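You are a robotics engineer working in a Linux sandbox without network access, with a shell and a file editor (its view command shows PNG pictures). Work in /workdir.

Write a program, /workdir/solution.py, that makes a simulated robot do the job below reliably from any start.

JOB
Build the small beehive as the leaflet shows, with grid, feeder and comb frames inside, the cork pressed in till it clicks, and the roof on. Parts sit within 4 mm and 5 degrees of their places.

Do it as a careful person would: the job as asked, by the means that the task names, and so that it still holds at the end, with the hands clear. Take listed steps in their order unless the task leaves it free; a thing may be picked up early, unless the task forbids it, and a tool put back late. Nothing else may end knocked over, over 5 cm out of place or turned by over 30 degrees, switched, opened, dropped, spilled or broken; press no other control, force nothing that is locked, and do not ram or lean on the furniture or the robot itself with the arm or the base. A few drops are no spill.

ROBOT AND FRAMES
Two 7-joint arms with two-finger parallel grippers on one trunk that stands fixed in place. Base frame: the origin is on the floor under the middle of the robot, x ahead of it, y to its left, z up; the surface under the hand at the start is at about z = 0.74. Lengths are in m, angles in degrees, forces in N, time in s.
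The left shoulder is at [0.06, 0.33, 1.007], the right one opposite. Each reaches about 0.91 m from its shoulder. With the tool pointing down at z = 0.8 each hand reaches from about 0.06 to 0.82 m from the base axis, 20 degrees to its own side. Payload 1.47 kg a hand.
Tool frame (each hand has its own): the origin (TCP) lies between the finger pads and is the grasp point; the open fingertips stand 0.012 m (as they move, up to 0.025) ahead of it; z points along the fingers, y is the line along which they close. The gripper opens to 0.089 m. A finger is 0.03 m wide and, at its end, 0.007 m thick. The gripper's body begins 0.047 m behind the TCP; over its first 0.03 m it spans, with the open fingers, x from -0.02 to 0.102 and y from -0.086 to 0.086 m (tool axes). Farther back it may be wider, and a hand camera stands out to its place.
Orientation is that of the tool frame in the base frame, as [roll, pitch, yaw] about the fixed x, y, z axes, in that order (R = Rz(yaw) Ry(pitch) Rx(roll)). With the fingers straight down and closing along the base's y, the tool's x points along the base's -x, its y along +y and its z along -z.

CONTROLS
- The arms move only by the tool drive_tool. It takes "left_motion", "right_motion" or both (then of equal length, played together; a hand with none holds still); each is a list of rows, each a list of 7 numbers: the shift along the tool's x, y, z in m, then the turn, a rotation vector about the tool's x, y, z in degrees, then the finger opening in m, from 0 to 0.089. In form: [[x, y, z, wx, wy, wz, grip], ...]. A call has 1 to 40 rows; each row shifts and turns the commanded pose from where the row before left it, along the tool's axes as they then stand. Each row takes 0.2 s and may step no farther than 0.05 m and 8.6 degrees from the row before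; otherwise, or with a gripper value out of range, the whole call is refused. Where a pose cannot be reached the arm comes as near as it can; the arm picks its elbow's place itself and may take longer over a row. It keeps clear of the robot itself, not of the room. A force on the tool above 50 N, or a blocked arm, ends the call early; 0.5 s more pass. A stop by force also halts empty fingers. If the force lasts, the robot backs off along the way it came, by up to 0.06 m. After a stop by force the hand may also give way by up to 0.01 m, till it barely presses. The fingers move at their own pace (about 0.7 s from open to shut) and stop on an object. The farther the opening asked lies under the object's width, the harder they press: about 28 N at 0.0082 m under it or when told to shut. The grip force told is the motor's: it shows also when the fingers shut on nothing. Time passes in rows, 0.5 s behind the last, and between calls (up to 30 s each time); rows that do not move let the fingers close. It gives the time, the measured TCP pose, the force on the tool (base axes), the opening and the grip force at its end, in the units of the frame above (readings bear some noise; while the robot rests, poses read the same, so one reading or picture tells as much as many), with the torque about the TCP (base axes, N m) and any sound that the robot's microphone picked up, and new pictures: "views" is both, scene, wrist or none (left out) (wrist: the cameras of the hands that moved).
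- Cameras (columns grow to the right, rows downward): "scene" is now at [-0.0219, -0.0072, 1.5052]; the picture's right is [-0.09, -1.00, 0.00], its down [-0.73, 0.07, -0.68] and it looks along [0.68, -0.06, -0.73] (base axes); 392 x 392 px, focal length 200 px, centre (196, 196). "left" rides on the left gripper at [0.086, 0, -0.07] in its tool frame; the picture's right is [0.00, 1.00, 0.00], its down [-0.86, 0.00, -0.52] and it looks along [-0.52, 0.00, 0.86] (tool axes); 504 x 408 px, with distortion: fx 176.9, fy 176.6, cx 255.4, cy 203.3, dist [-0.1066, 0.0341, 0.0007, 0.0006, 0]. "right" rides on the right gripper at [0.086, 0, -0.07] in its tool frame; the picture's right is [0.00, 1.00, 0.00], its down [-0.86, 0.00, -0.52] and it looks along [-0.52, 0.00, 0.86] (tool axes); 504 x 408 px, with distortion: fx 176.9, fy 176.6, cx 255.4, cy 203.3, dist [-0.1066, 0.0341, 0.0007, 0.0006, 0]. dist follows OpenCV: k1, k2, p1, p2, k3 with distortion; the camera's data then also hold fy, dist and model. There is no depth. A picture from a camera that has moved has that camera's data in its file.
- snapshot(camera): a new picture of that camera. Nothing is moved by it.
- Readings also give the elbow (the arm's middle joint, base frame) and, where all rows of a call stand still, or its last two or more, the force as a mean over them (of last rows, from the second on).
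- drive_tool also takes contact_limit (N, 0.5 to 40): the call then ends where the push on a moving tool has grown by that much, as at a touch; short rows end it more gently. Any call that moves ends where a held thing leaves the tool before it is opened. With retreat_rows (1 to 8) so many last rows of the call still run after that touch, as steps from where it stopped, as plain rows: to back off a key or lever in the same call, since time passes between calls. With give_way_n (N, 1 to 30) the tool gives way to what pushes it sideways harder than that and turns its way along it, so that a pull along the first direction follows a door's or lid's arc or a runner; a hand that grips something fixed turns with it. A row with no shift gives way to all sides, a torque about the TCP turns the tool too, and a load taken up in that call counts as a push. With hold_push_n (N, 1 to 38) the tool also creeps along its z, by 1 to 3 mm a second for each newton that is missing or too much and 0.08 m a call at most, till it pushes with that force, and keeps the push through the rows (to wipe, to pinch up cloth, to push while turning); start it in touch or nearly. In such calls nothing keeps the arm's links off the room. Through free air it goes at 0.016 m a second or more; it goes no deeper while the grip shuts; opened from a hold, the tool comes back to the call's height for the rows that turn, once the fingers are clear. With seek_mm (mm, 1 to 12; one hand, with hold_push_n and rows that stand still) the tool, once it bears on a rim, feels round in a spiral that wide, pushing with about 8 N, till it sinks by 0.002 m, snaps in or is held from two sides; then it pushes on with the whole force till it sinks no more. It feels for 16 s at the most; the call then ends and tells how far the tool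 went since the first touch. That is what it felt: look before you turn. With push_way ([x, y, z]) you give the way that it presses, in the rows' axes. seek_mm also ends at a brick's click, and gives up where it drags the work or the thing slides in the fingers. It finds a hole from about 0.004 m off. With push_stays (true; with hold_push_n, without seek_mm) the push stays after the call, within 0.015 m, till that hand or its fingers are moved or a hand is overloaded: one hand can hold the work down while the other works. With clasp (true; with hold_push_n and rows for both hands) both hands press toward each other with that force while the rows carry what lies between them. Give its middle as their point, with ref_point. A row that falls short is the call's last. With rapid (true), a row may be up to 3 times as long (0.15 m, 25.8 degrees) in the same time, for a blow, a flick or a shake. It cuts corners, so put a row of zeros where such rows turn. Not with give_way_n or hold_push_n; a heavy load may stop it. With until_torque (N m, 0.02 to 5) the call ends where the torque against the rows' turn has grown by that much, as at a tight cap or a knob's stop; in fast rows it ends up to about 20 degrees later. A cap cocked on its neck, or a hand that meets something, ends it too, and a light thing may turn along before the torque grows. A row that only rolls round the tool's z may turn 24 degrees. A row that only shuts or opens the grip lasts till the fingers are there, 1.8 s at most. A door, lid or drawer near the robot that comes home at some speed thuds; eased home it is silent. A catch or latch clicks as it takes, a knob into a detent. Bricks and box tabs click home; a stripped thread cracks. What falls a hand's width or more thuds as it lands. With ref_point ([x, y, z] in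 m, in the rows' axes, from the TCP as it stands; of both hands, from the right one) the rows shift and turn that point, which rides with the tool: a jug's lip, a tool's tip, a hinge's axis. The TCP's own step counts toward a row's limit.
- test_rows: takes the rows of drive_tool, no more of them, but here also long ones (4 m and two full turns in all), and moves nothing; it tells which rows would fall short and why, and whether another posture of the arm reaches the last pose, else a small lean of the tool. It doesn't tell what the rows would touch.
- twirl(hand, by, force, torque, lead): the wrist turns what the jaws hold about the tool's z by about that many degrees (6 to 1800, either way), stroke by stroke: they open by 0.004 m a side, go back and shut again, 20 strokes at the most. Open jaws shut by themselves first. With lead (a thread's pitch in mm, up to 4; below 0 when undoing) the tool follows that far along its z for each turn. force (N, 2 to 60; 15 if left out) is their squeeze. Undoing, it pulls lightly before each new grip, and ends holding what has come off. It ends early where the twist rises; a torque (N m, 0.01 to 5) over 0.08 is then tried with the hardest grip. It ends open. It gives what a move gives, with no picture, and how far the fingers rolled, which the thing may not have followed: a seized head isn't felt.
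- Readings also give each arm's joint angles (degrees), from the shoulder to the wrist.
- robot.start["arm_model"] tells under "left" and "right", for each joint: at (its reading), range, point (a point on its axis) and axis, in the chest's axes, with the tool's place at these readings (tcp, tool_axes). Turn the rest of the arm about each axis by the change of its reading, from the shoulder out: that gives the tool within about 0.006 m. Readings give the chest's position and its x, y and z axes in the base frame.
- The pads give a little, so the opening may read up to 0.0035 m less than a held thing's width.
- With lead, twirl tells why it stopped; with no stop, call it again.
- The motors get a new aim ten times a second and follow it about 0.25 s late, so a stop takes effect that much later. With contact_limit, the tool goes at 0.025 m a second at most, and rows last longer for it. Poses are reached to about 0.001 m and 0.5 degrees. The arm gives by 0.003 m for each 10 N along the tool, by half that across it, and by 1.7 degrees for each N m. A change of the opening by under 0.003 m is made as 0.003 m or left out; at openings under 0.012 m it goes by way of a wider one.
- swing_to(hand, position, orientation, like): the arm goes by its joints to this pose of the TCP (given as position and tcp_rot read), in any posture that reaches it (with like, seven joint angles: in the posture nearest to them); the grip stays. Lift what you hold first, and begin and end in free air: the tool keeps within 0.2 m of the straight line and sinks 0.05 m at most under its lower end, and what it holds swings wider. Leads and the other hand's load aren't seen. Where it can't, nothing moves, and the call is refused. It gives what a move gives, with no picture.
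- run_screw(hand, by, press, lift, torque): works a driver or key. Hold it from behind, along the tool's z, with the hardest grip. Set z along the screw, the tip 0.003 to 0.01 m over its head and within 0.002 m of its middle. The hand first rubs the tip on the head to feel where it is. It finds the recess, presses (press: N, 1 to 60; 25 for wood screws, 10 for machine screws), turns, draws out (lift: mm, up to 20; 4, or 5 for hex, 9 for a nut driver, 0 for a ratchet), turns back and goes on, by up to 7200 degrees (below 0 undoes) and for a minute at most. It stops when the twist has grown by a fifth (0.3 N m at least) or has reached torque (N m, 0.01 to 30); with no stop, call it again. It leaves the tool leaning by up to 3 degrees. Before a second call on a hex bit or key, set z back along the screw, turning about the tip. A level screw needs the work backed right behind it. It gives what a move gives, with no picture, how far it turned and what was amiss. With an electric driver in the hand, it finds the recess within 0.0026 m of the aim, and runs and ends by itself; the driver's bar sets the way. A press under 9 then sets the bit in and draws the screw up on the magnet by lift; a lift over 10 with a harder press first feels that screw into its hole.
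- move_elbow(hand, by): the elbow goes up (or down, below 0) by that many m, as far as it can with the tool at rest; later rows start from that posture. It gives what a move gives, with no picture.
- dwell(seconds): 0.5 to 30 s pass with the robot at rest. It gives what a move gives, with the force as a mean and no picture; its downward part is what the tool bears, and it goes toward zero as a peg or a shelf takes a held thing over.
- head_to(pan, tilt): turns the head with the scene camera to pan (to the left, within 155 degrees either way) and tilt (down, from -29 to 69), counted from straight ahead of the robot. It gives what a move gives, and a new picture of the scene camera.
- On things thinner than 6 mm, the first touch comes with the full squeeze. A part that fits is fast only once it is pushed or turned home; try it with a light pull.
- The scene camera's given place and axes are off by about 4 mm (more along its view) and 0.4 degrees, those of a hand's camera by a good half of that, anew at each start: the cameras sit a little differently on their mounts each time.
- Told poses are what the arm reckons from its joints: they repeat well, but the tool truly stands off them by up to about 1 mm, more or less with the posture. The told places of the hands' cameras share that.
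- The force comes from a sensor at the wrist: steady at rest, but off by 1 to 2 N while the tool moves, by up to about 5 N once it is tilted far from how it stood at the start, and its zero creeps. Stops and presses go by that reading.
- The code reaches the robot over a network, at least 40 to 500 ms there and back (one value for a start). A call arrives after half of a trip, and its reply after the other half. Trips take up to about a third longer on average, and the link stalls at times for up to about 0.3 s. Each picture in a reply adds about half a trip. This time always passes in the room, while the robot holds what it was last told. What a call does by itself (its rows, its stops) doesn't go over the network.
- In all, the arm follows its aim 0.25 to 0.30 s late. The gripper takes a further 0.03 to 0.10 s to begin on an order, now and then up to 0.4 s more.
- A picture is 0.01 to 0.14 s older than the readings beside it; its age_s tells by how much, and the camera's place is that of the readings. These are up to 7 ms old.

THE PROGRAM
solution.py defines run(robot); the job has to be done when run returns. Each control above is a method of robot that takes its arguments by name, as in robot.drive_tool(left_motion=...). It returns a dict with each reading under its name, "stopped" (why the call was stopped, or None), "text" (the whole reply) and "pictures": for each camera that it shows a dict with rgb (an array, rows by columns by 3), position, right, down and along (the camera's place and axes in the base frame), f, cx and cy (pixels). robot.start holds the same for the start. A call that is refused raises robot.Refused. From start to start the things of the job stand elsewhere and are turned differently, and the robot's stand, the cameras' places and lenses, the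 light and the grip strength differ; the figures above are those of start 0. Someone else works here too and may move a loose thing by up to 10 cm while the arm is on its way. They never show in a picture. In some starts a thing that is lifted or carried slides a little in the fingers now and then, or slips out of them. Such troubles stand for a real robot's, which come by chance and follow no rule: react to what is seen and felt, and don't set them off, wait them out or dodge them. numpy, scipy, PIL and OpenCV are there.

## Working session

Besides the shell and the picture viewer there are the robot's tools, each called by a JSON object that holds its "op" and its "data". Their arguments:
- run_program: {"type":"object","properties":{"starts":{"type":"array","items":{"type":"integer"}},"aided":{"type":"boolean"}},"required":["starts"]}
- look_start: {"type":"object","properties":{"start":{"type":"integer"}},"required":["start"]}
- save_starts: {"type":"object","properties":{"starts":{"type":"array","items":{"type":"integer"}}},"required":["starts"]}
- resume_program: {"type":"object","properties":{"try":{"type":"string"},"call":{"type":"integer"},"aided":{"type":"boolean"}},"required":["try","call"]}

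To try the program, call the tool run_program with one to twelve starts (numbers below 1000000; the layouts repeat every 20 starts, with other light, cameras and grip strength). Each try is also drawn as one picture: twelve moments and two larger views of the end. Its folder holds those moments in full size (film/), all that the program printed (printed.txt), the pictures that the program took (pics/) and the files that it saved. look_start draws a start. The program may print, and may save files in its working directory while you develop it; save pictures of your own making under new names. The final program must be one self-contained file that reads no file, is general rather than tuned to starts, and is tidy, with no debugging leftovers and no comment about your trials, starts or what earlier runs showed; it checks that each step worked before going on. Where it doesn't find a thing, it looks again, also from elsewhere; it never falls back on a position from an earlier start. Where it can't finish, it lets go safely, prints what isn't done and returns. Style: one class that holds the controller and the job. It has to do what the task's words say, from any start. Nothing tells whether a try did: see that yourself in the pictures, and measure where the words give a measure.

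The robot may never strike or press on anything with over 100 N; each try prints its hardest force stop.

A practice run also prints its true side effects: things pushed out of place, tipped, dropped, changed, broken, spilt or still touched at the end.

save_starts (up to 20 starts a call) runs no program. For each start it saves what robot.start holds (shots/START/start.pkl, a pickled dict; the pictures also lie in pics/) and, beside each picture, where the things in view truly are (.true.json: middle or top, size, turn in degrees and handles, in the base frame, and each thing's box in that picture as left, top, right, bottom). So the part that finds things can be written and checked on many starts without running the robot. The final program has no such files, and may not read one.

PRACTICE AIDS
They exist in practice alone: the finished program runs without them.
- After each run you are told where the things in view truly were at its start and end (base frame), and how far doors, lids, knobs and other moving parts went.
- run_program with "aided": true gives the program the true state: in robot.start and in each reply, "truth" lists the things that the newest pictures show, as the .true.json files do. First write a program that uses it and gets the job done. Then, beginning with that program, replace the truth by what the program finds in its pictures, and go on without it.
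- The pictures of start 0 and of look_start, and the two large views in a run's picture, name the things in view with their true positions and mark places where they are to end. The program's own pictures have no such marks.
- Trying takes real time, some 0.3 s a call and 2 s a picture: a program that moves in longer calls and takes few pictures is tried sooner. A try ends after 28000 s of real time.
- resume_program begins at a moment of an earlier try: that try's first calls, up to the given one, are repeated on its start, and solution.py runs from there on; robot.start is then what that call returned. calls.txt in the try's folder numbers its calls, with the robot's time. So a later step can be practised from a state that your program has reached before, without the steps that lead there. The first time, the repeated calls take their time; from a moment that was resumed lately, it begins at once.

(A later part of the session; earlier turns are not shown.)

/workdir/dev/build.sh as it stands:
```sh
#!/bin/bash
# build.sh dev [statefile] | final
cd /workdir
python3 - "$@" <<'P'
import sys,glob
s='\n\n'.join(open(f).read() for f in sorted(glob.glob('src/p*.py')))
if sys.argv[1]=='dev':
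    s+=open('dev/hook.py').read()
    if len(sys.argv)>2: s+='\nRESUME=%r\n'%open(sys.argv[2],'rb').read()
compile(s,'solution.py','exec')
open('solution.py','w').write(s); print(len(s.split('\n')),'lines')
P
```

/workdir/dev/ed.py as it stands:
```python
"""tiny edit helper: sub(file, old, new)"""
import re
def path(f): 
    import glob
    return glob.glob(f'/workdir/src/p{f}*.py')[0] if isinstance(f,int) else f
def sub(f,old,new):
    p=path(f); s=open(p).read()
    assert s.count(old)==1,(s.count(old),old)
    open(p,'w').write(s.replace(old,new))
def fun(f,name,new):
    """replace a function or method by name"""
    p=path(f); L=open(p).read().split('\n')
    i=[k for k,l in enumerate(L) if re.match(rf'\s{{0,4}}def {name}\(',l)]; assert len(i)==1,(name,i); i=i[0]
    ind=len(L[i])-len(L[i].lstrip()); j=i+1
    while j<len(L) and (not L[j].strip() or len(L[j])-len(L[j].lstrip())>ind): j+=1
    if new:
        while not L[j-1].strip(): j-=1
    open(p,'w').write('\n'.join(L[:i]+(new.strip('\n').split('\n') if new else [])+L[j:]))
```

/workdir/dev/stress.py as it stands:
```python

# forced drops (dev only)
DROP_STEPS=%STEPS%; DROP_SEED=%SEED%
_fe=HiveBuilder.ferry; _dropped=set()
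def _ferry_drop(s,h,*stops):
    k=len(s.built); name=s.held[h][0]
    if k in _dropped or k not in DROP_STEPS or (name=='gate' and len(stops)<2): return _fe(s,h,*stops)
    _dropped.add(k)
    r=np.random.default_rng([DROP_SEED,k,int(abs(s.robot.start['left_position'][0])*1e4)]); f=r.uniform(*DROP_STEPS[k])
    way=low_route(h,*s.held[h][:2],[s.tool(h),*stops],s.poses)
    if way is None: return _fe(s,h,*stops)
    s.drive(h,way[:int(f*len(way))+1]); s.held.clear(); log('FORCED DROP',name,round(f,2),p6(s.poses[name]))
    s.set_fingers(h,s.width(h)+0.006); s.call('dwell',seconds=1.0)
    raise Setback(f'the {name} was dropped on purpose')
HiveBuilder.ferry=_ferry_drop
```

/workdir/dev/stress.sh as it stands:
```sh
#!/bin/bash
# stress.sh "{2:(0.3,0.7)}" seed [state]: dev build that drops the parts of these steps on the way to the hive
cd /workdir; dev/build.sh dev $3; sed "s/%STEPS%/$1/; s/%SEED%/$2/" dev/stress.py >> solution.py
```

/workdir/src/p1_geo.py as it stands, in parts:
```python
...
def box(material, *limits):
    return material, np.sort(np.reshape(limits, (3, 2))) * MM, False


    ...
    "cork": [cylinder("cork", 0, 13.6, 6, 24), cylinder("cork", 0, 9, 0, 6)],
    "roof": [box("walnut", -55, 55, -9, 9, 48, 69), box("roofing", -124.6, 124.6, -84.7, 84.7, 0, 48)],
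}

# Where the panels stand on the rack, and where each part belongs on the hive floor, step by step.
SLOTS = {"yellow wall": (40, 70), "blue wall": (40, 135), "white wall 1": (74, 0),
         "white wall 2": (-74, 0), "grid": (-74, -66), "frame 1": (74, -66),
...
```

{"op": "resume_program", "data": {"try": "030_start3", "call": 592, "aided": true}}

```text
start 3: the program ran to its end; ended at 1825 s after 275 calls; force stops 0; side effects: none; picture: runs/031_start3/film.png
truly, at the start (base frame, m): hive floor middle [0.5, -0.196, 0.807], turned -89.0 degrees; yellow hive wall middle [0.561, 0.059, 0.8], turned -89.0 degrees; blue hive wall middle [0.624, 0.06, 0.8], turned -89.0 degrees; white hive wall middle [0.49, 0.172, 0.8], turned -89.0 degrees; white hive wall middle [0.492, 0.024, 0.8], turned -89.0 degrees; red queen grid middle [0.424, 0.171, 0.799], turned -89.0 degrees; comb frame middle [0.426, 0.023, 0.796], turned -89.0 degrees; comb frame middle [0.358, 0.17, 0.796], turned -89.0 degrees; comb frame middle [0.36, 0.022, 0.796], turned -89.0 degrees; green entrance gate middle [0.664, 0.2, 0.75], turned 163.0 degrees; bee feeder middle [0.329, -0.247, 0.782], turned -67.0 degrees; inner cover middle [0.324, -0.519, 0.753], turned -92.0 degrees; hive roof middle [0.56, -0.49, 0.775], turned -112.0 degrees; cork middle [0.638, -0.262, 0.752], turned 176.0 degrees; panel board middle [0.491, 0.098, 0.771], turned -89.0 degrees
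truly, at the end (base frame, m): hive floor middle [0.501, -0.196, 0.807], turned -88.0 degrees; yellow hive wall middle [0.452, -0.196, 0.8], turned -88.0 degrees; white hive wall middle [0.52, -0.297, 0.8], turned -178.0 degrees; green entrance gate middle [0.436, -0.156, 0.788], turned -88.0 degrees; inner cover middle [0.516, -0.195, 0.858], turned -88.0 degrees; hive roof middle [0.523, -0.229, 0.894], turned -91.0 degrees
Setback: the roof was dropped on purpose.
Setback: the hive or the roof is not to be seen.
Setback: the hive or the roof is not to be seen.
Setback: the hive or the roof is not to be seen.
Setback: the hive or the roof is not to be seen.
Stopped: the roof could not be built in. Not done: roof.
```

```bash
cd /workdir && grep -vE "^\[[0-9]+ [0-9]+s\]    \." runs/031_start3/log.txt | cut -c1-170 | head -32; cat dev/zf.py dev/zp.py dev/sb.py; tail -5 dev/cases.txt; cd dev; export OMP_NUM_THREADS=1 OPENBLAS_NUM_THREADS=1 PYTHONPATH=.:$PYTHONPATH; python3 zf.py 031_start3 roof 150 4
```

```text
[1 1160s]   ! heard: thud ['heard']
[33 1215s]  find m1 hive True (500.8 -195.8 809.0 0.0 0.0 -88.1) 0.83
[33 1215s]  find m1 rack True (490.6 99.5 771.5 0.0 0.0 -89.0) 0.84
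[33 1215s]  find m1 leaflet True (761.4 -102.6 875.5 -24.3 22.8 -84.4) 0.85
[33 1215s]  find m1 roof True (559.4 -491.7 774.5 0.0 0.0 69.1) 0.88
[33 1215s] STEP roof cpu 16
[33 1215s]  plan roof 0.0 right w20 lean0 (0.0 -0.0 75.5 -180.0 0.0 0.0)
[37 1238s]  m2 r | roof 0.95 (0.0 0.6 0.0 0.0 0.0 0.0) 
[40 1242s]  m3 r | roof 0.98 (-0.4 -0.2 0.0 0.0 0.0 0.0) 
[42 1246s]  took roof w 0.02 force 28.1
[44 1249s]  plan roof 0.0 right w20 lean0 (0.0 -0.0 75.5 -180.0 0.0 0.0)
[44 1249s]  route 10
[45 1252s] FORCED DROP roof 0.87 (522.0 -228.5 894.3 -0.1 -0.1 89.1)
[47 1254s] SETBACK the roof was dropped on purpose
[79 1308s]  find m4 hive True (500.5 -195.7 809.0 0.0 0.0 -88.2) 0.81
[79 1308s]  find m4 rack True (490.5 99.4 771.5 0.0 0.0 -89.0) 0.83
[79 1308s]  find m4 leaflet True (761.4 -102.5 875.4 -24.2 22.7 -84.4) 0.84
[79 1308s]  find m4 roof False  
[107 1382s]  find m5 hive True (500.5 -195.9 809.0 0.0 0.0 -88.2) 0.77
[107 1382s]  find m5 rack True (490.2 99.6 771.5 0.0 0.0 -89.0) 0.81
[107 1382s]  find m5 leaflet True (761.3 -102.7 875.3 -24.1 22.8 -84.3) 0.83
[107 1382s]  find m5 roof False  
[107 1382s] SETBACK the hive or the roof is not to be seen
[135 1458s]  find m6 hive True (500.4 -195.6 809.0 0.0 0.0 -88.2) 0.80
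[135 1458s]  find m6 rack True (490.4 99.5 771.5 0.0 0.0 -89.1) 0.84
[135 1458s]  find m6 leaflet True (761.5 -102.5 875.4 -24.2 22.7 -84.4) 0.83
[135 1458s]  find m6 roof False  
[163 1532s]  find m7 hive True (500.5 -195.9 809.0 0.0 0.0 -88.2) 0.76
[163 1532s]  find m7 rack True (490.3 99.4 771.5 0.0 0.0 -89.0) 0.81
[163 1532s]  find m7 leaflet True (761.4 -102.7 875.3 -24.1 22.7 -84.3) 0.83
[163 1532s]  find m7 roof False  
[163 1532s] SETBACK the hive or the roof is not to be seen
"""zf.py run name half i j.. : overlays of the pose that find() logged"""
from tr import *
import re
ims=[]; n=sys.argv[2]; h=int(sys.argv[3]); f=max(1,110//h); L=open(f'/workdir/runs/{sys.argv[1]}/log.txt').read()
for i in sys.argv[4:]:
    d=mload(sys.argv[1],i); P=d['after']['poses']
    q=np.array(re.search(rf'find m{i} {n} True \(([^)]*)\)',L)[1].split(),float)
    P[n]=nudge([*q[:3]*MM,*np.radians(q[3:])])@shift(*-model(n)['middle'])
    for v in sorted(d['views'],key=lambda v:-len(visible_edges(v,n,P))/distance(v['pose'],P[n]))[:6]:
        u=project(v,middle(n,P[n])[None])[0]
        v['image']=255*(np.clip(v['image'],0,255)/255)**0.7
        im=overlay(v,P,f,[n]); im=im if v['camera']=='scene' else im[::-1,::-1]
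        im=cv2.getRectSubPix(np.ascontiguousarray(im),(2*h*f,2*h*f),tuple(((u*f).round()+.5).tolist()))
        ims.append(im if v['camera']=='scene' else im[::-1,::-1])
vis.save('a',vis.grid(ims,6))
"""zp.py run i name half 'x y z rx ry rz'...: overlays of given poses"""
from tr import *
ims=[]; n=sys.argv[3]; h=int(sys.argv[4]); f=max(1,110//h)
d=mload(sys.argv[1],sys.argv[2]); P=d['after']['poses']; V=d['views']
G=[evidence(v,without(P,n)) for v in V]
for a in sys.argv[5:]:
    q=np.array(a.replace(',',' ').split(),float)
    P[n]=nudge([*q[:3]*MM,*np.radians(q[3:])])@shift(*-model(n)['middle'])
    print(agreement(V,n,P),support(n,P),colour_scores(V,G,n,P[n][None]),colour_scores(V,[np.maximum(g,-.1) for g in G],n,P[n][None]),P[n][:3,1].round(2))
    if a is sys.argv[5]: S=sorted(range(len(V)),key=lambda k:-len(visible_edges(V[k],n,P))/distance(V[k]['pose'],P[n]))[:6]
    for ev in (0,1)[:1+(a is sys.argv[5])]:
      for k in S:
        v=dict(V[k]); u=project(v,middle(n,P[n])[None])[0]
        v['image']=255*(np.clip(v['image'],0,255)/255)**0.7 if not ev else np.repeat(np.float32(G[k][layers(model(n)['materials'])[0]])[...,None]*120+128,3,2)
        im=overlay(v,P,f,[n]); im=im if v['camera']=='scene' else im[::-1,::-1]
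        im=cv2.getRectSubPix(np.ascontiguousarray(im),(2*h*f,2*h*f),tuple(((u*f).round()+.5).tolist()))
        ims.append(im if v['camera']=='scene' else im[::-1,::-1])
vis.save('a',vis.grid(ims,6))
"""search benchmark: sb.py [case numbers]"""
from tr import *
from multiprocessing import Pool
CASES=[l.strip().split(None,2) for l in open('/workdir/dev/cases.txt') if l.strip()]
def one(k):
    r,i,n=CASES[k]; d=mload(r,i); V=d['views']; b=builder(d,'after')
    t=time.process_time(); s,p=search(V,n,b.poses,False)
    return f"{k} {r} {i} {n}: {s:.2f} {p6(p@shift(*model(n)['middle'])).round().astype(int).tolist() if p is not None else ''} {time.process_time()-t:.0f}s"
if __name__=='__main__':
    with Pool(2) as P:
        for x in P.imap(one,[int(a) for a in sys.argv[1:]] or range(len(CASES))): print(x,flush=True)
025_start8 77 cork
025_start9 69 cork
024_start8 62 cover
024_start3 49 gate
024_start11 67 gateTraceback (most recent call last):
  File "/workdir/dev/zf.py", line 7, in <module>
    q=np.array(re.search(rf'find m{i} {n} True \(([^)]*)\)',L)[1].split(),float)
               ~~~~~~~~~~~~~~~~~~~~~~~~~~~~~~~~~~~~~~~~~~~~~~~^^^
TypeError: 'NoneType' object is not subscriptable
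```

View /workdir/view/a.png

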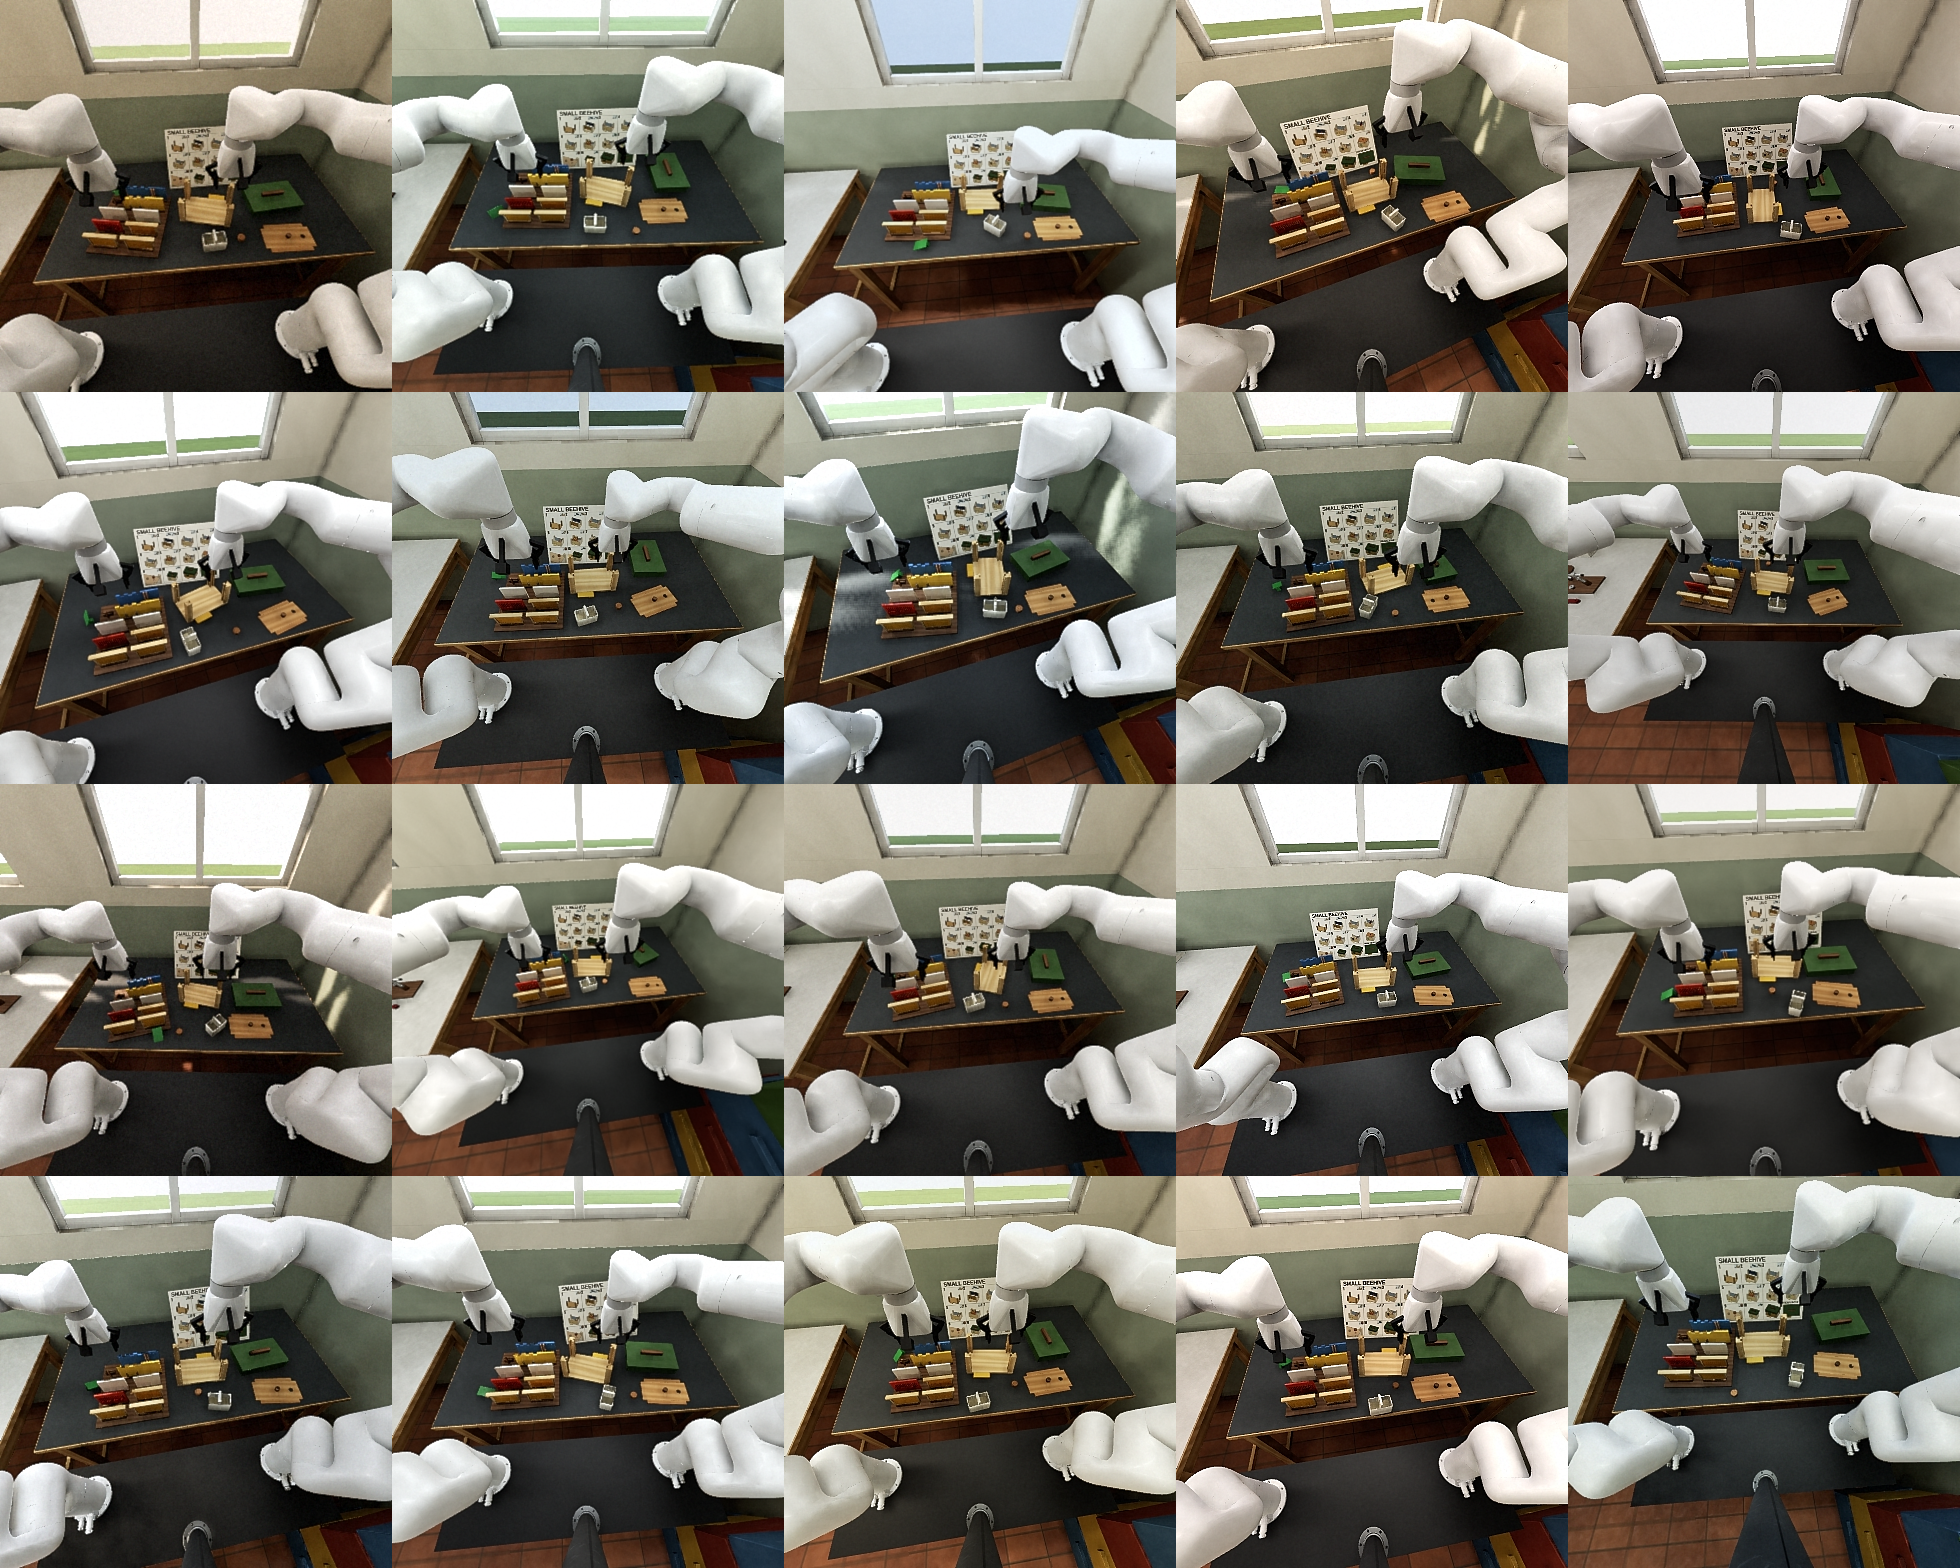

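```bash
cd /workdir/dev && export OMP_NUM_THREADS=1 OPENBLAS_NUM_THREADS=1 PYTHONPATH=.:$PYTHONPATH; python3 - <<'E'
from ed import *
sub(1,'''    "roof": [box("walnut", -55, 55, -9, 9, 48, 69), box("roofing", -124.6, 124.6, -84.7, 84.7, 0, 48)],
''','''    "roof": [box("walnut", -55, 55, -9, 9, 48, 69),
             box("roofing", -124.6, 124.6, -84.7, 84.7, 40, 48)]
    + [box("roofing", *limits, 0, 40) for s in (1, -1)
       for limits in ((-124.6, 124.6, s * 79, s * 84.7), (s * 119, s * 124.6, -79, 79))],
''')
E
printf "031_start3 4 roof\n031_start3 5 roof\n030_start3 9 roof\n" >> cases.txt; n=$(wc -l < cases.txt); python3 sb.py $((n-3)) $((n-2)) $((n-1)); cat sv.py
```

```text
24 031_start3 4 roof: 0.74 [523, -230, 893, 9, 3, 89] 7s
25 031_start3 5 roof: 0.79 [523, -230, 894, 9, 3, 89] 6s
26 030_start3 9 roof: 0.86 [568, -495, 774, 0, 0, 69] 10s
"""sv.py runs..: replay the survey offline"""
from tr import *
import tr,re
from multiprocessing import Pool
def one(r):
    d=mload(r,1); b=builder(d); V=d['views']; g=b.gains
    tr.white_balance=lambda v:1; b.view=lambda c:None; b.look_round=lambda l:V
    t=time.process_time(); b.survey()
    L=open(f'/workdir/runs/{r}/log.txt').read(); out=[]
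    for n in ('hive','rack','leaflet','roof','cover','feeder','cork','gate','frame 1','frame 3'):
        m=re.search(rf'find m1 {n} True \(([^)]*)\)',L)
        e=f"/{length(np.array(m[1].split()[:3],float)-1000*middle(n,b.poses[n])):.0f}" if m and n in b.poses else ''
        out.append(f"{n[:3]} {agreement(V,n,b.poses):.2f}{e}" if n in b.poses else n+' MISSING')
    return f"{r}: "+' '.join(out)+f' {time.process_time()-t:.0f}s'
if __name__=='__main__':
    with Pool(2) as P:
        for x in P.imap(one,[a.split('/')[-1] for a in sys.argv[1:]]): print(x,flush=True)
```

```bash
cd /workdir; dev/build.sh dev runs/031_start3/state47.pkl
```

```text
1951 lines
```

{"op": "resume_program", "data": {"try": "031_start3", "call": 639, "aided": true}}

```text
start 3: the program ran to its end; ended at 1389 s after 68 calls; force stops 0; side effects: none; picture: runs/032_start3/film.png
truly, at the start (base frame, m): hive floor middle [0.5, -0.196, 0.807], turned -89.0 degrees; yellow hive wall middle [0.561, 0.059, 0.8], turned -89.0 degrees; blue hive wall middle [0.624, 0.06, 0.8], turned -89.0 degrees; white hive wall middle [0.49, 0.172, 0.8], turned -89.0 degrees; white hive wall middle [0.492, 0.024, 0.8], turned -89.0 degrees; red queen grid middle [0.424, 0.171, 0.799], turned -89.0 degrees; comb frame middle [0.426, 0.023, 0.796], turned -89.0 degrees; comb frame middle [0.358, 0.17, 0.796], turned -89.0 degrees; comb frame middle [0.36, 0.022, 0.796], turned -89.0 degrees; green entrance gate middle [0.664, 0.2, 0.75], turned 163.0 degrees; bee feeder middle [0.329, -0.247, 0.782], turned -67.0 degrees; inner cover middle [0.324, -0.519, 0.753], turned -92.0 degrees; hive roof middle [0.56, -0.49, 0.775], turned -112.0 degrees; cork middle [0.638, -0.262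, 0.752], turned 176.0 degrees; panel board middle [0.491, 0.098, 0.771], turned -89.0 degrees
truly, at the end (base frame, m): hive floor middle [0.486, -0.14, 0.807], turned -92.0 degrees; yellow hive wall middle [0.438, -0.137, 0.8], turned -92.0 degrees; white hive wall middle [0.498, -0.243, 0.8], turned 178.0 degrees; white hive wall middle [0.506, -0.038, 0.8], turned 178.0 degrees; green entrance gate middle [0.424, -0.096, 0.788], turned -92.0 degrees; hive roof middle [0.5, -0.141, 0.87], turned -92.0 degrees
The hive is built.
```

```bash
cd /workdir; sed -n '/STEP roof/,$p' runs/032_start3/log.txt | cut -c1-190
```

```text
[32 1308s] STEP roof cpu 54
[32 1308s]  plan roof 0.0 right w20 lean0 (-0.0 0.0 75.5 0.0 180.0 0.0)
[33 1340s]    . swing r 0  [0.6336, -0.505, 1.06] F [-0.2, -0.6, -0.2] M [0.12, -0.03, 0.01] w 0.0884
[34 1343s]    . drive r 10  [0.6336, -0.5064, 0.9358] F [0.2, -0.6, -0.5] M [0.12, 0.03, 0.01] w 0.0884
[35 1343s]  m2 r | roof 0.94 (-0.8 0.1 0.0 0.0 0.0 0.0) 
[36 1345s]    . drive r 1  [0.6333, -0.5068, 0.9357] F [0.0, -0.7, -0.4] M [0.13, 0.0, 0.01] w 0.0296
[37 1347s]    . drive r 8  [0.6332, -0.5064, 0.8652] F [0.2, -0.8, -0.2] M [0.15, 0.03, 0.01] w 0.0296
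[38 1347s]  m3 r | roof 0.96 (0.3 -0.2 0.0 0.0 0.0 -0.0) 
[39 1350s]    . drive r 3 {'contact_limit': 6} [0.6331, -0.5068, 0.8154] F [0.2, -0.6, -0.2] M [0.11, 0.02, 0.02] w 0.0296
[40 1351s]    . drive r 1  [0.633, -0.5068, 0.8155] F [0.4, -0.8, -0.1] M [0.05, -0.15, 0.02] w 0.02
[40 1351s]  took roof w 0.02 force 27.7
[41 1352s]    . drive r 1 {'contact_limit': 15} [0.6338, -0.5069, 0.8302] F [0.0, -0.8, -3.3] M [0.15, 0.01, 0.01] w 0.02
[42 1354s]    . drive r 10  [0.633, -0.5062, 0.9718] F [0.3, -0.7, -3.4] M [0.11, 0.03, 0.01] w 0.02
[42 1354s]  plan roof 0.0 right w20 lean0 (-0.0 0.0 75.5 0.0 180.0 0.0)
[42 1354s]  route 13
[43 1358s]    . drive r 13  [0.5021, -0.1404, 0.9694] F [0.3, -0.8, -3.2] M [0.17, 0.04, 0.03] w 0.02
[43 1358s]  drift [ 16.  -0. -16.  -0.   1.   0.  -0.]
[44 1359s]    . swing r 0  [0.5021, -0.1402, 0.971] F [0.2, -0.7, -3.0] M [0.12, 0.04, 0.02] w 0.02
[45 1360s]    . drive r 1  [0.5021, -0.1391, 0.9698] F [0.1, -0.8, -3.1] M [0.14, 0.01, 0.02] w 0.02
[46 1362s]    . swing l 0  [0.5275, 0.0048, 1.0768] F [1.1, 0.3, 0.2] M [-0.06, 0.17, -0.06] w 0.0889
[47 1362s]    test every row is in reach
[49 1362s]  m4 rl | roof 0.75 (1.1 0.0 -0.5 0.0 0.4 -0.0) | hive 0.93 (1.6 -0.6 0.0 0.0 0.0 -0.9) 
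[50 1365s]    . drive r 3 {'contact_limit': 5} [0.5005, -0.1429, 0.9577] F [0.1, -0.6, -3.0] M [0.11, 0.01, 0.02] w 0.02
[51 1366s]    . drive r 1 {'contact_limit': 5} [0.5012, -0.1429, 0.9557] F [0.3, -0.7, -2.8] M [0.13, 0.02, 0.02] w 0.02
[52 1369s]    . drive r 24 {'contact_limit': 4} [0.5011, -0.1423, 0.9162] F [0.1, 0.7, -2.7] M [0.19, 0.0, 0.18] w 0.02
[52 1369s]    . ! stopped in row 16 (right hand): the force on the tool changed by as much as was asked []
[52 1369s]  lower roof from (0.5 -0.1 44.8 -0.0 -0.2 -0.0) to (0.4 0.1 5.2 -0.0 0.3 0.4) F [0.1, 0.7, -2.7]
[52 1369s]  felt roof False (0.4 0.1 5.2 -0.0 0.3 0.4) truth [ 0.6  0.  60.5] yaw 1 tilt 0
[54 1369s]  m5 rl | roof 0.74 (0.9 0.0 0.3 0.0 -0.3 -0.0) | hive 0.94 (-1.9 -0.4 0.0 0.0 0.0 -0.5) 
[54 1369s]  seated roof False (-0.6 -0.3 5.5 0.0 -0.1 0.9) truth [-1.3  0.9  6.5] yaw 0 tilt 0
[55 1371s]    . drive r 1  [0.5011, -0.1424, 0.9208] F [0.8, 0.3, -3.5] M [0.15, 0.01, 0.24] w 0.02
[56 1372s]    . drive r 1 {'contact_limit': 5} [0.5014, -0.1424, 0.923] F [1.5, -0.1, -3.7] M [0.25, -0.05, 0.26] w 0.02
[57 1373s]    . drive r 1 {'contact_limit': 5} [0.5018, -0.1417, 0.9219] F [2.9, -1.0, -2.8] M [0.14, -0.15, 0.34] w 0.02
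[58 1375s]    . drive r 11 {'contact_limit': 4} [0.5009, -0.142, 0.9107] F [3.2, -0.6, -3.1] M [0.21, -0.01, 0.37] w 0.02
[58 1375s]    . ! stopped in row 8 (right hand): the force on the tool changed by as much as was asked []
[58 1375s]  lower roof from (-0.3 -1.6 11.2 -0.4 0.2 -0.1) to (-0.1 -0.2 0.0 0.0 -0.2 0.2) F [3.2, -0.6, -3.1]
[58 1375s]  felt roof True (-0.1 -0.2 0.0 0.0 -0.2 0.2) truth [-1.3  0.9  6.5] yaw 0 tilt 0
[60 1375s]  m6 rl | roof 0.74 (-0.5 0.0 -0.4 -0.0 0.3 -0.0) | hive 0.96 (0.2 -0.2 0.0 0.0 0.0 -0.7) 
[60 1375s]  seated roof True (-0.5 -0.3 -0.4 -0.0 0.2 0.8) truth [-0.1  1.   0.5] yaw 0 tilt 0
[61 1377s]    . drive r 1  [0.499, -0.1408, 0.9107] F [0.0, -0.7, -0.2] M [0.13, 0.01, 0.01] w 0.0276
[62 1379s]    . drive r 7  [0.4985, -0.1415, 0.9608] F [0.1, -0.8, -0.2] M [0.14, 0.01, 0.01] w 0.0276
[64 1379s]  m7 rl | roof 0.80 (-1.3 -0.0 -0.1 -0.0 0.1 1.3) | hive 0.95 (1.1 -0.9 0.0 0.0 0.0 -0.1) 
[65 1382s]    . swing l 0  [0.2995, 0.52, 1.0603] F [0.5, -0.2, -1.0] M [0.01, 0.06, -0.01] w 0.0889
[65 1382s] INPLACE roof True (-0.2 -0.9 -0.1 -0.0 0.1 1.4) truth [-0.1  1.   0.5] yaw 0 tilt 0
[66 1385s]    . drive r 10  [0.4982, -0.142, 1.0601] F [0.1, -0.9, -0.4] M [0.15, 0.01, 0.0] w 0.0276
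[67 1387s]    . drive r 1  [0.4983, -0.1419, 1.0604] F [0.1, -0.7, -0.4] M [0.13, 0.02, 0.02] w 0.0889
[68 1389s]    . swing r 0  [0.3005, -0.5202, 1.0598] F [0.1, -0.7, -0.4] M [0.15, 0.03, 0.02] w 0.0889
[68 1389s] END ['yellow wall', 'blue wall', 'white wall 2', 'white wall 1', 'grid', 'feeder', 'frame 3', 'frame 2', 'frame 1', 'gate', 'cover', 'cork', 'roof'] cpu 60 stack (0.349, 19, [-0.0
```

```bash
cd /workdir; sed -n '1,/STEP roof/p' runs/032_start3/log.txt | cut -c1-190; wc -l runs/03[012]_start3/calls.txt; for r in 031 032; do sed -n '590,594p;636,641p' runs/${r}_start3/calls.txt | tr '\n' ';'; echo; done
```

```text
[1 1257s]    . drive r 10  [0.5204, -0.2318, 1.0594] F [0.2, -0.8, -0.5] M [0.16, 0.03, 0.03] w 0.026
[2 1258s]    . drive r 1  [0.5205, -0.2318, 1.0597] F [0.4, -0.7, -0.3] M [0.13, 0.05, 0.02] w 0.0884
[3 1259s]    . swing r 0  [0.2993, -0.5201, 1.0603] F [0.5, -0.7, -0.4] M [0.14, 0.06, 0.02] w 0.0884
[6 1263s]    . swing l 0  [0.4196, 0.401, 0.9998] F [1.0, -0.3, -0.6] M [0.01, 0.14, 0.0] w 0.0889
[8 1265s]    . swing l 0  [0.6001, 0.3605, 1.0] F [0.6, -0.6, -0.4] M [0.06, 0.08, 0.0] w 0.0889
[10 1267s]    . swing l 0  [0.5792, 0.0505, 1.0005] F [0.9, -0.2, -0.5] M [0.02, 0.12, -0.01] w 0.0889
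[12 1271s]    . swing l 0  [0.4202, 0.02, 0.9997] F [0.5, -0.4, -0.7] M [0.04, 0.05, 0.0] w 0.0889
[14 1275s]    . swing l 0  [0.4204, 0.0201, 0.9998] F [0.9, -0.7, -0.9] M [0.08, 0.11, 0.0] w 0.0889
[15 1278s]    . swing l 0  [0.4206, 0.0205, 0.9995] F [0.7, -0.6, -0.5] M [0.07, 0.09, 0.01] w 0.0889
[17 1281s]    . drive l 10  [0.4203, 0.0203, 1.06] F [0.6, 0.0, -0.7] M [-0.02, 0.07, 0.0] w 0.0889
[18 1283s]    . swing l 0  [0.2994, 0.5207, 1.0595] F [0.7, -0.9, -0.4] M [0.11, 0.1, 0.0] w 0.0889
[19 1286s]    . swing r 0  [0.3599, -0.4592, 1.0305] F [0.2, -1.0, -0.3] M [0.18, 0.02, 0.02] w 0.0884
[20 1288s]    . swing r 0  [0.4202, -0.3996, 0.9996] F [0.1, -0.8, -0.2] M [0.15, 0.03, 0.03] w 0.0884
[22 1291s]    . swing r 0  [0.6005, -0.3595, 1.0] F [0.3, -0.8, -0.3] M [0.16, 0.04, 0.02] w 0.0884
[24 1293s]    . swing r 0  [0.5797, -0.0498, 1.0004] F [0.2, -0.9, -0.4] M [0.17, 0.02, 0.02] w 0.0884
[26 1296s]    . swing r 0  [0.4194, -0.0194, 1.0003] F [0.3, -0.7, -0.3] M [0.13, 0.04, 0.01] w 0.0884
[28 1300s]    . swing r 0  [0.4202, -0.0199, 1.0003] F [0.1, -0.7, -0.1] M [0.14, 0.02, 0.01] w 0.0884
[29 1303s]    . swing r 0  [0.4201, -0.02, 1.0002] F [0.2, -0.8, -0.4] M [0.14, 0.03, 0.02] w 0.0884
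[31 1306s]    . drive r 10  [0.42, -0.0203, 1.06] F [0.2, -0.6, -0.3] M [0.11, 0.02, 0.02] w 0.0884
[32 1308s]    . swing r 0  [0.2994, -0.5202, 1.0597] F [0.2, -0.7, -0.3] M [0.14, 0.03, 0.02] w 0.0884
[32 1308s]  find m1 hive True (486.8 -139.5 809.0 -0.0 -0.0 -91.6) 0.82
[32 1308s]  find m1 rack True (488.7 99.8 771.5 0.0 0.0 -89.2) 0.68
[32 1308s]  find m1 leaflet True (761.4 -102.6 875.4 -24.2 22.7 -84.4) 0.84
[32 1308s]  find m1 roof True (633.5 -506.0 774.5 0.0 0.0 69.1) 0.82
[32 1308s] STEP roof cpu 54
  729 runs/030_start3/calls.txt
  867 runs/031_start3/calls.txt
  707 runs/032_start3/calls.txt
 2303 total
590 1155.5 s drive_tool;591 1156.6 s drive_tool;592 1159.2 s drive_tool;593 1160.2 s drive_tool;594 1162.8 s drive_tool;636 1249.3 s drive_tool;637 1251.7 s drive_tool;638 1252.7 s drive_tool;639 1254.3 s dwell;640 1256.8 s drive_tool;641 1258.0 s drive_tool;
590 1155.5 s drive_tool;591 1156.6 s drive_tool;592 1159.2 s drive_tool;593 1160.2 s drive_tool;594 1162.8 s drive_tool;636 1248.2 s drive_tool;637 1250.7 s drive_tool;638 1252.5 s drive_tool;639 1254.0 s dwell;640 1256.6 s drive_tool;641 1257.8 s drive_tool;
```

View /workdir/runs/032_start3/film.png

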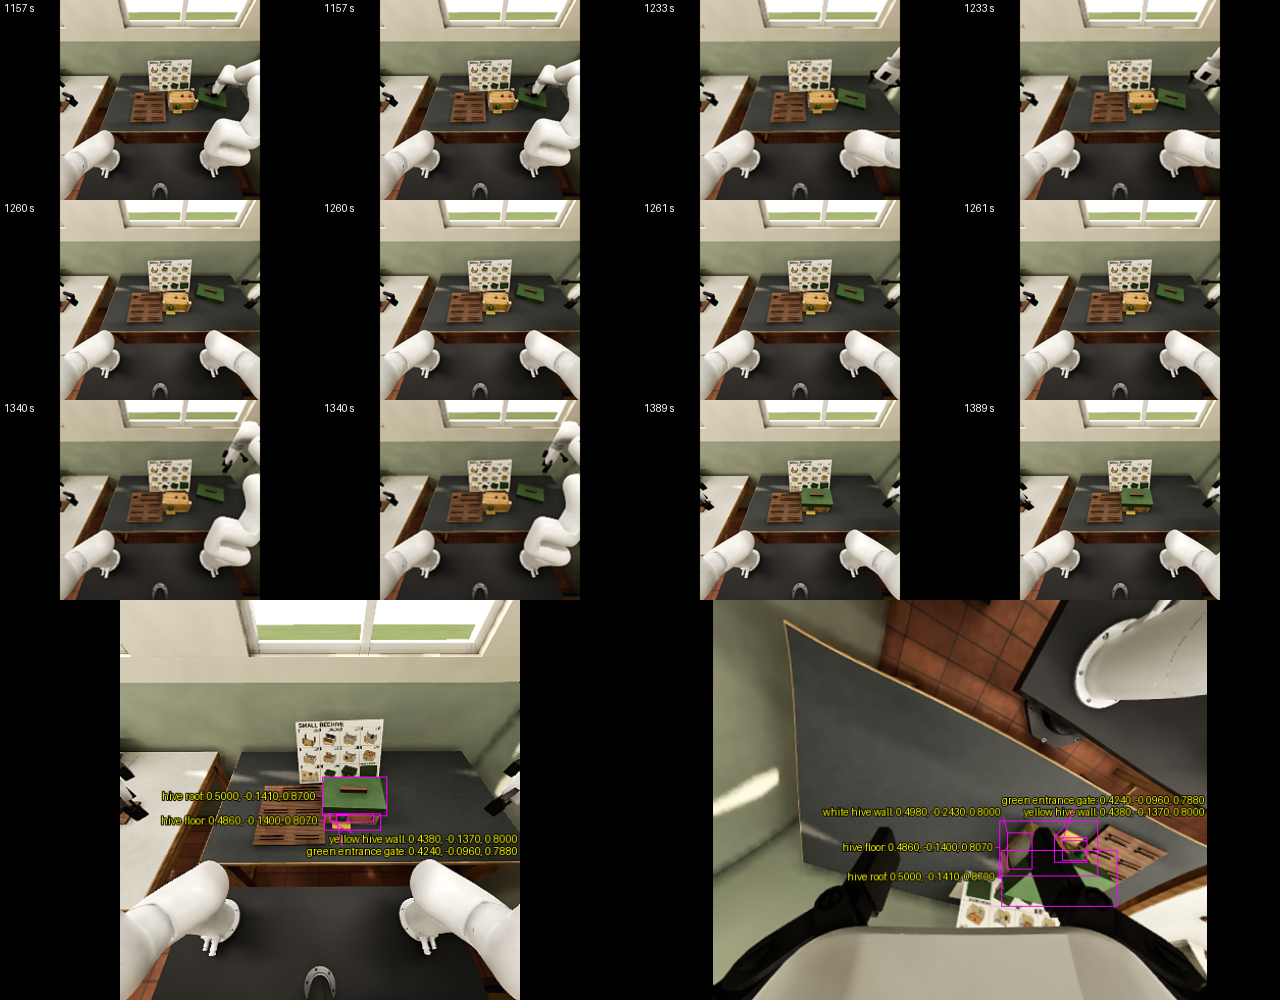

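```bash
cd /workdir; sed -i 's/    if way is None: return _fe(s,h,\*stops)/    if way is None or r.uniform()>DROP_P: return _fe(s,h,*stops)/; s/^DROP_STEPS=/DROP_P=1; DROP_STEPS=/' dev/stress.py; dev/stress.sh "{k:(0.0,0.95) for k in range(13)}" 2; echo "DROP_P=0.3" >> solution.py
```

```text
1949 lines
```

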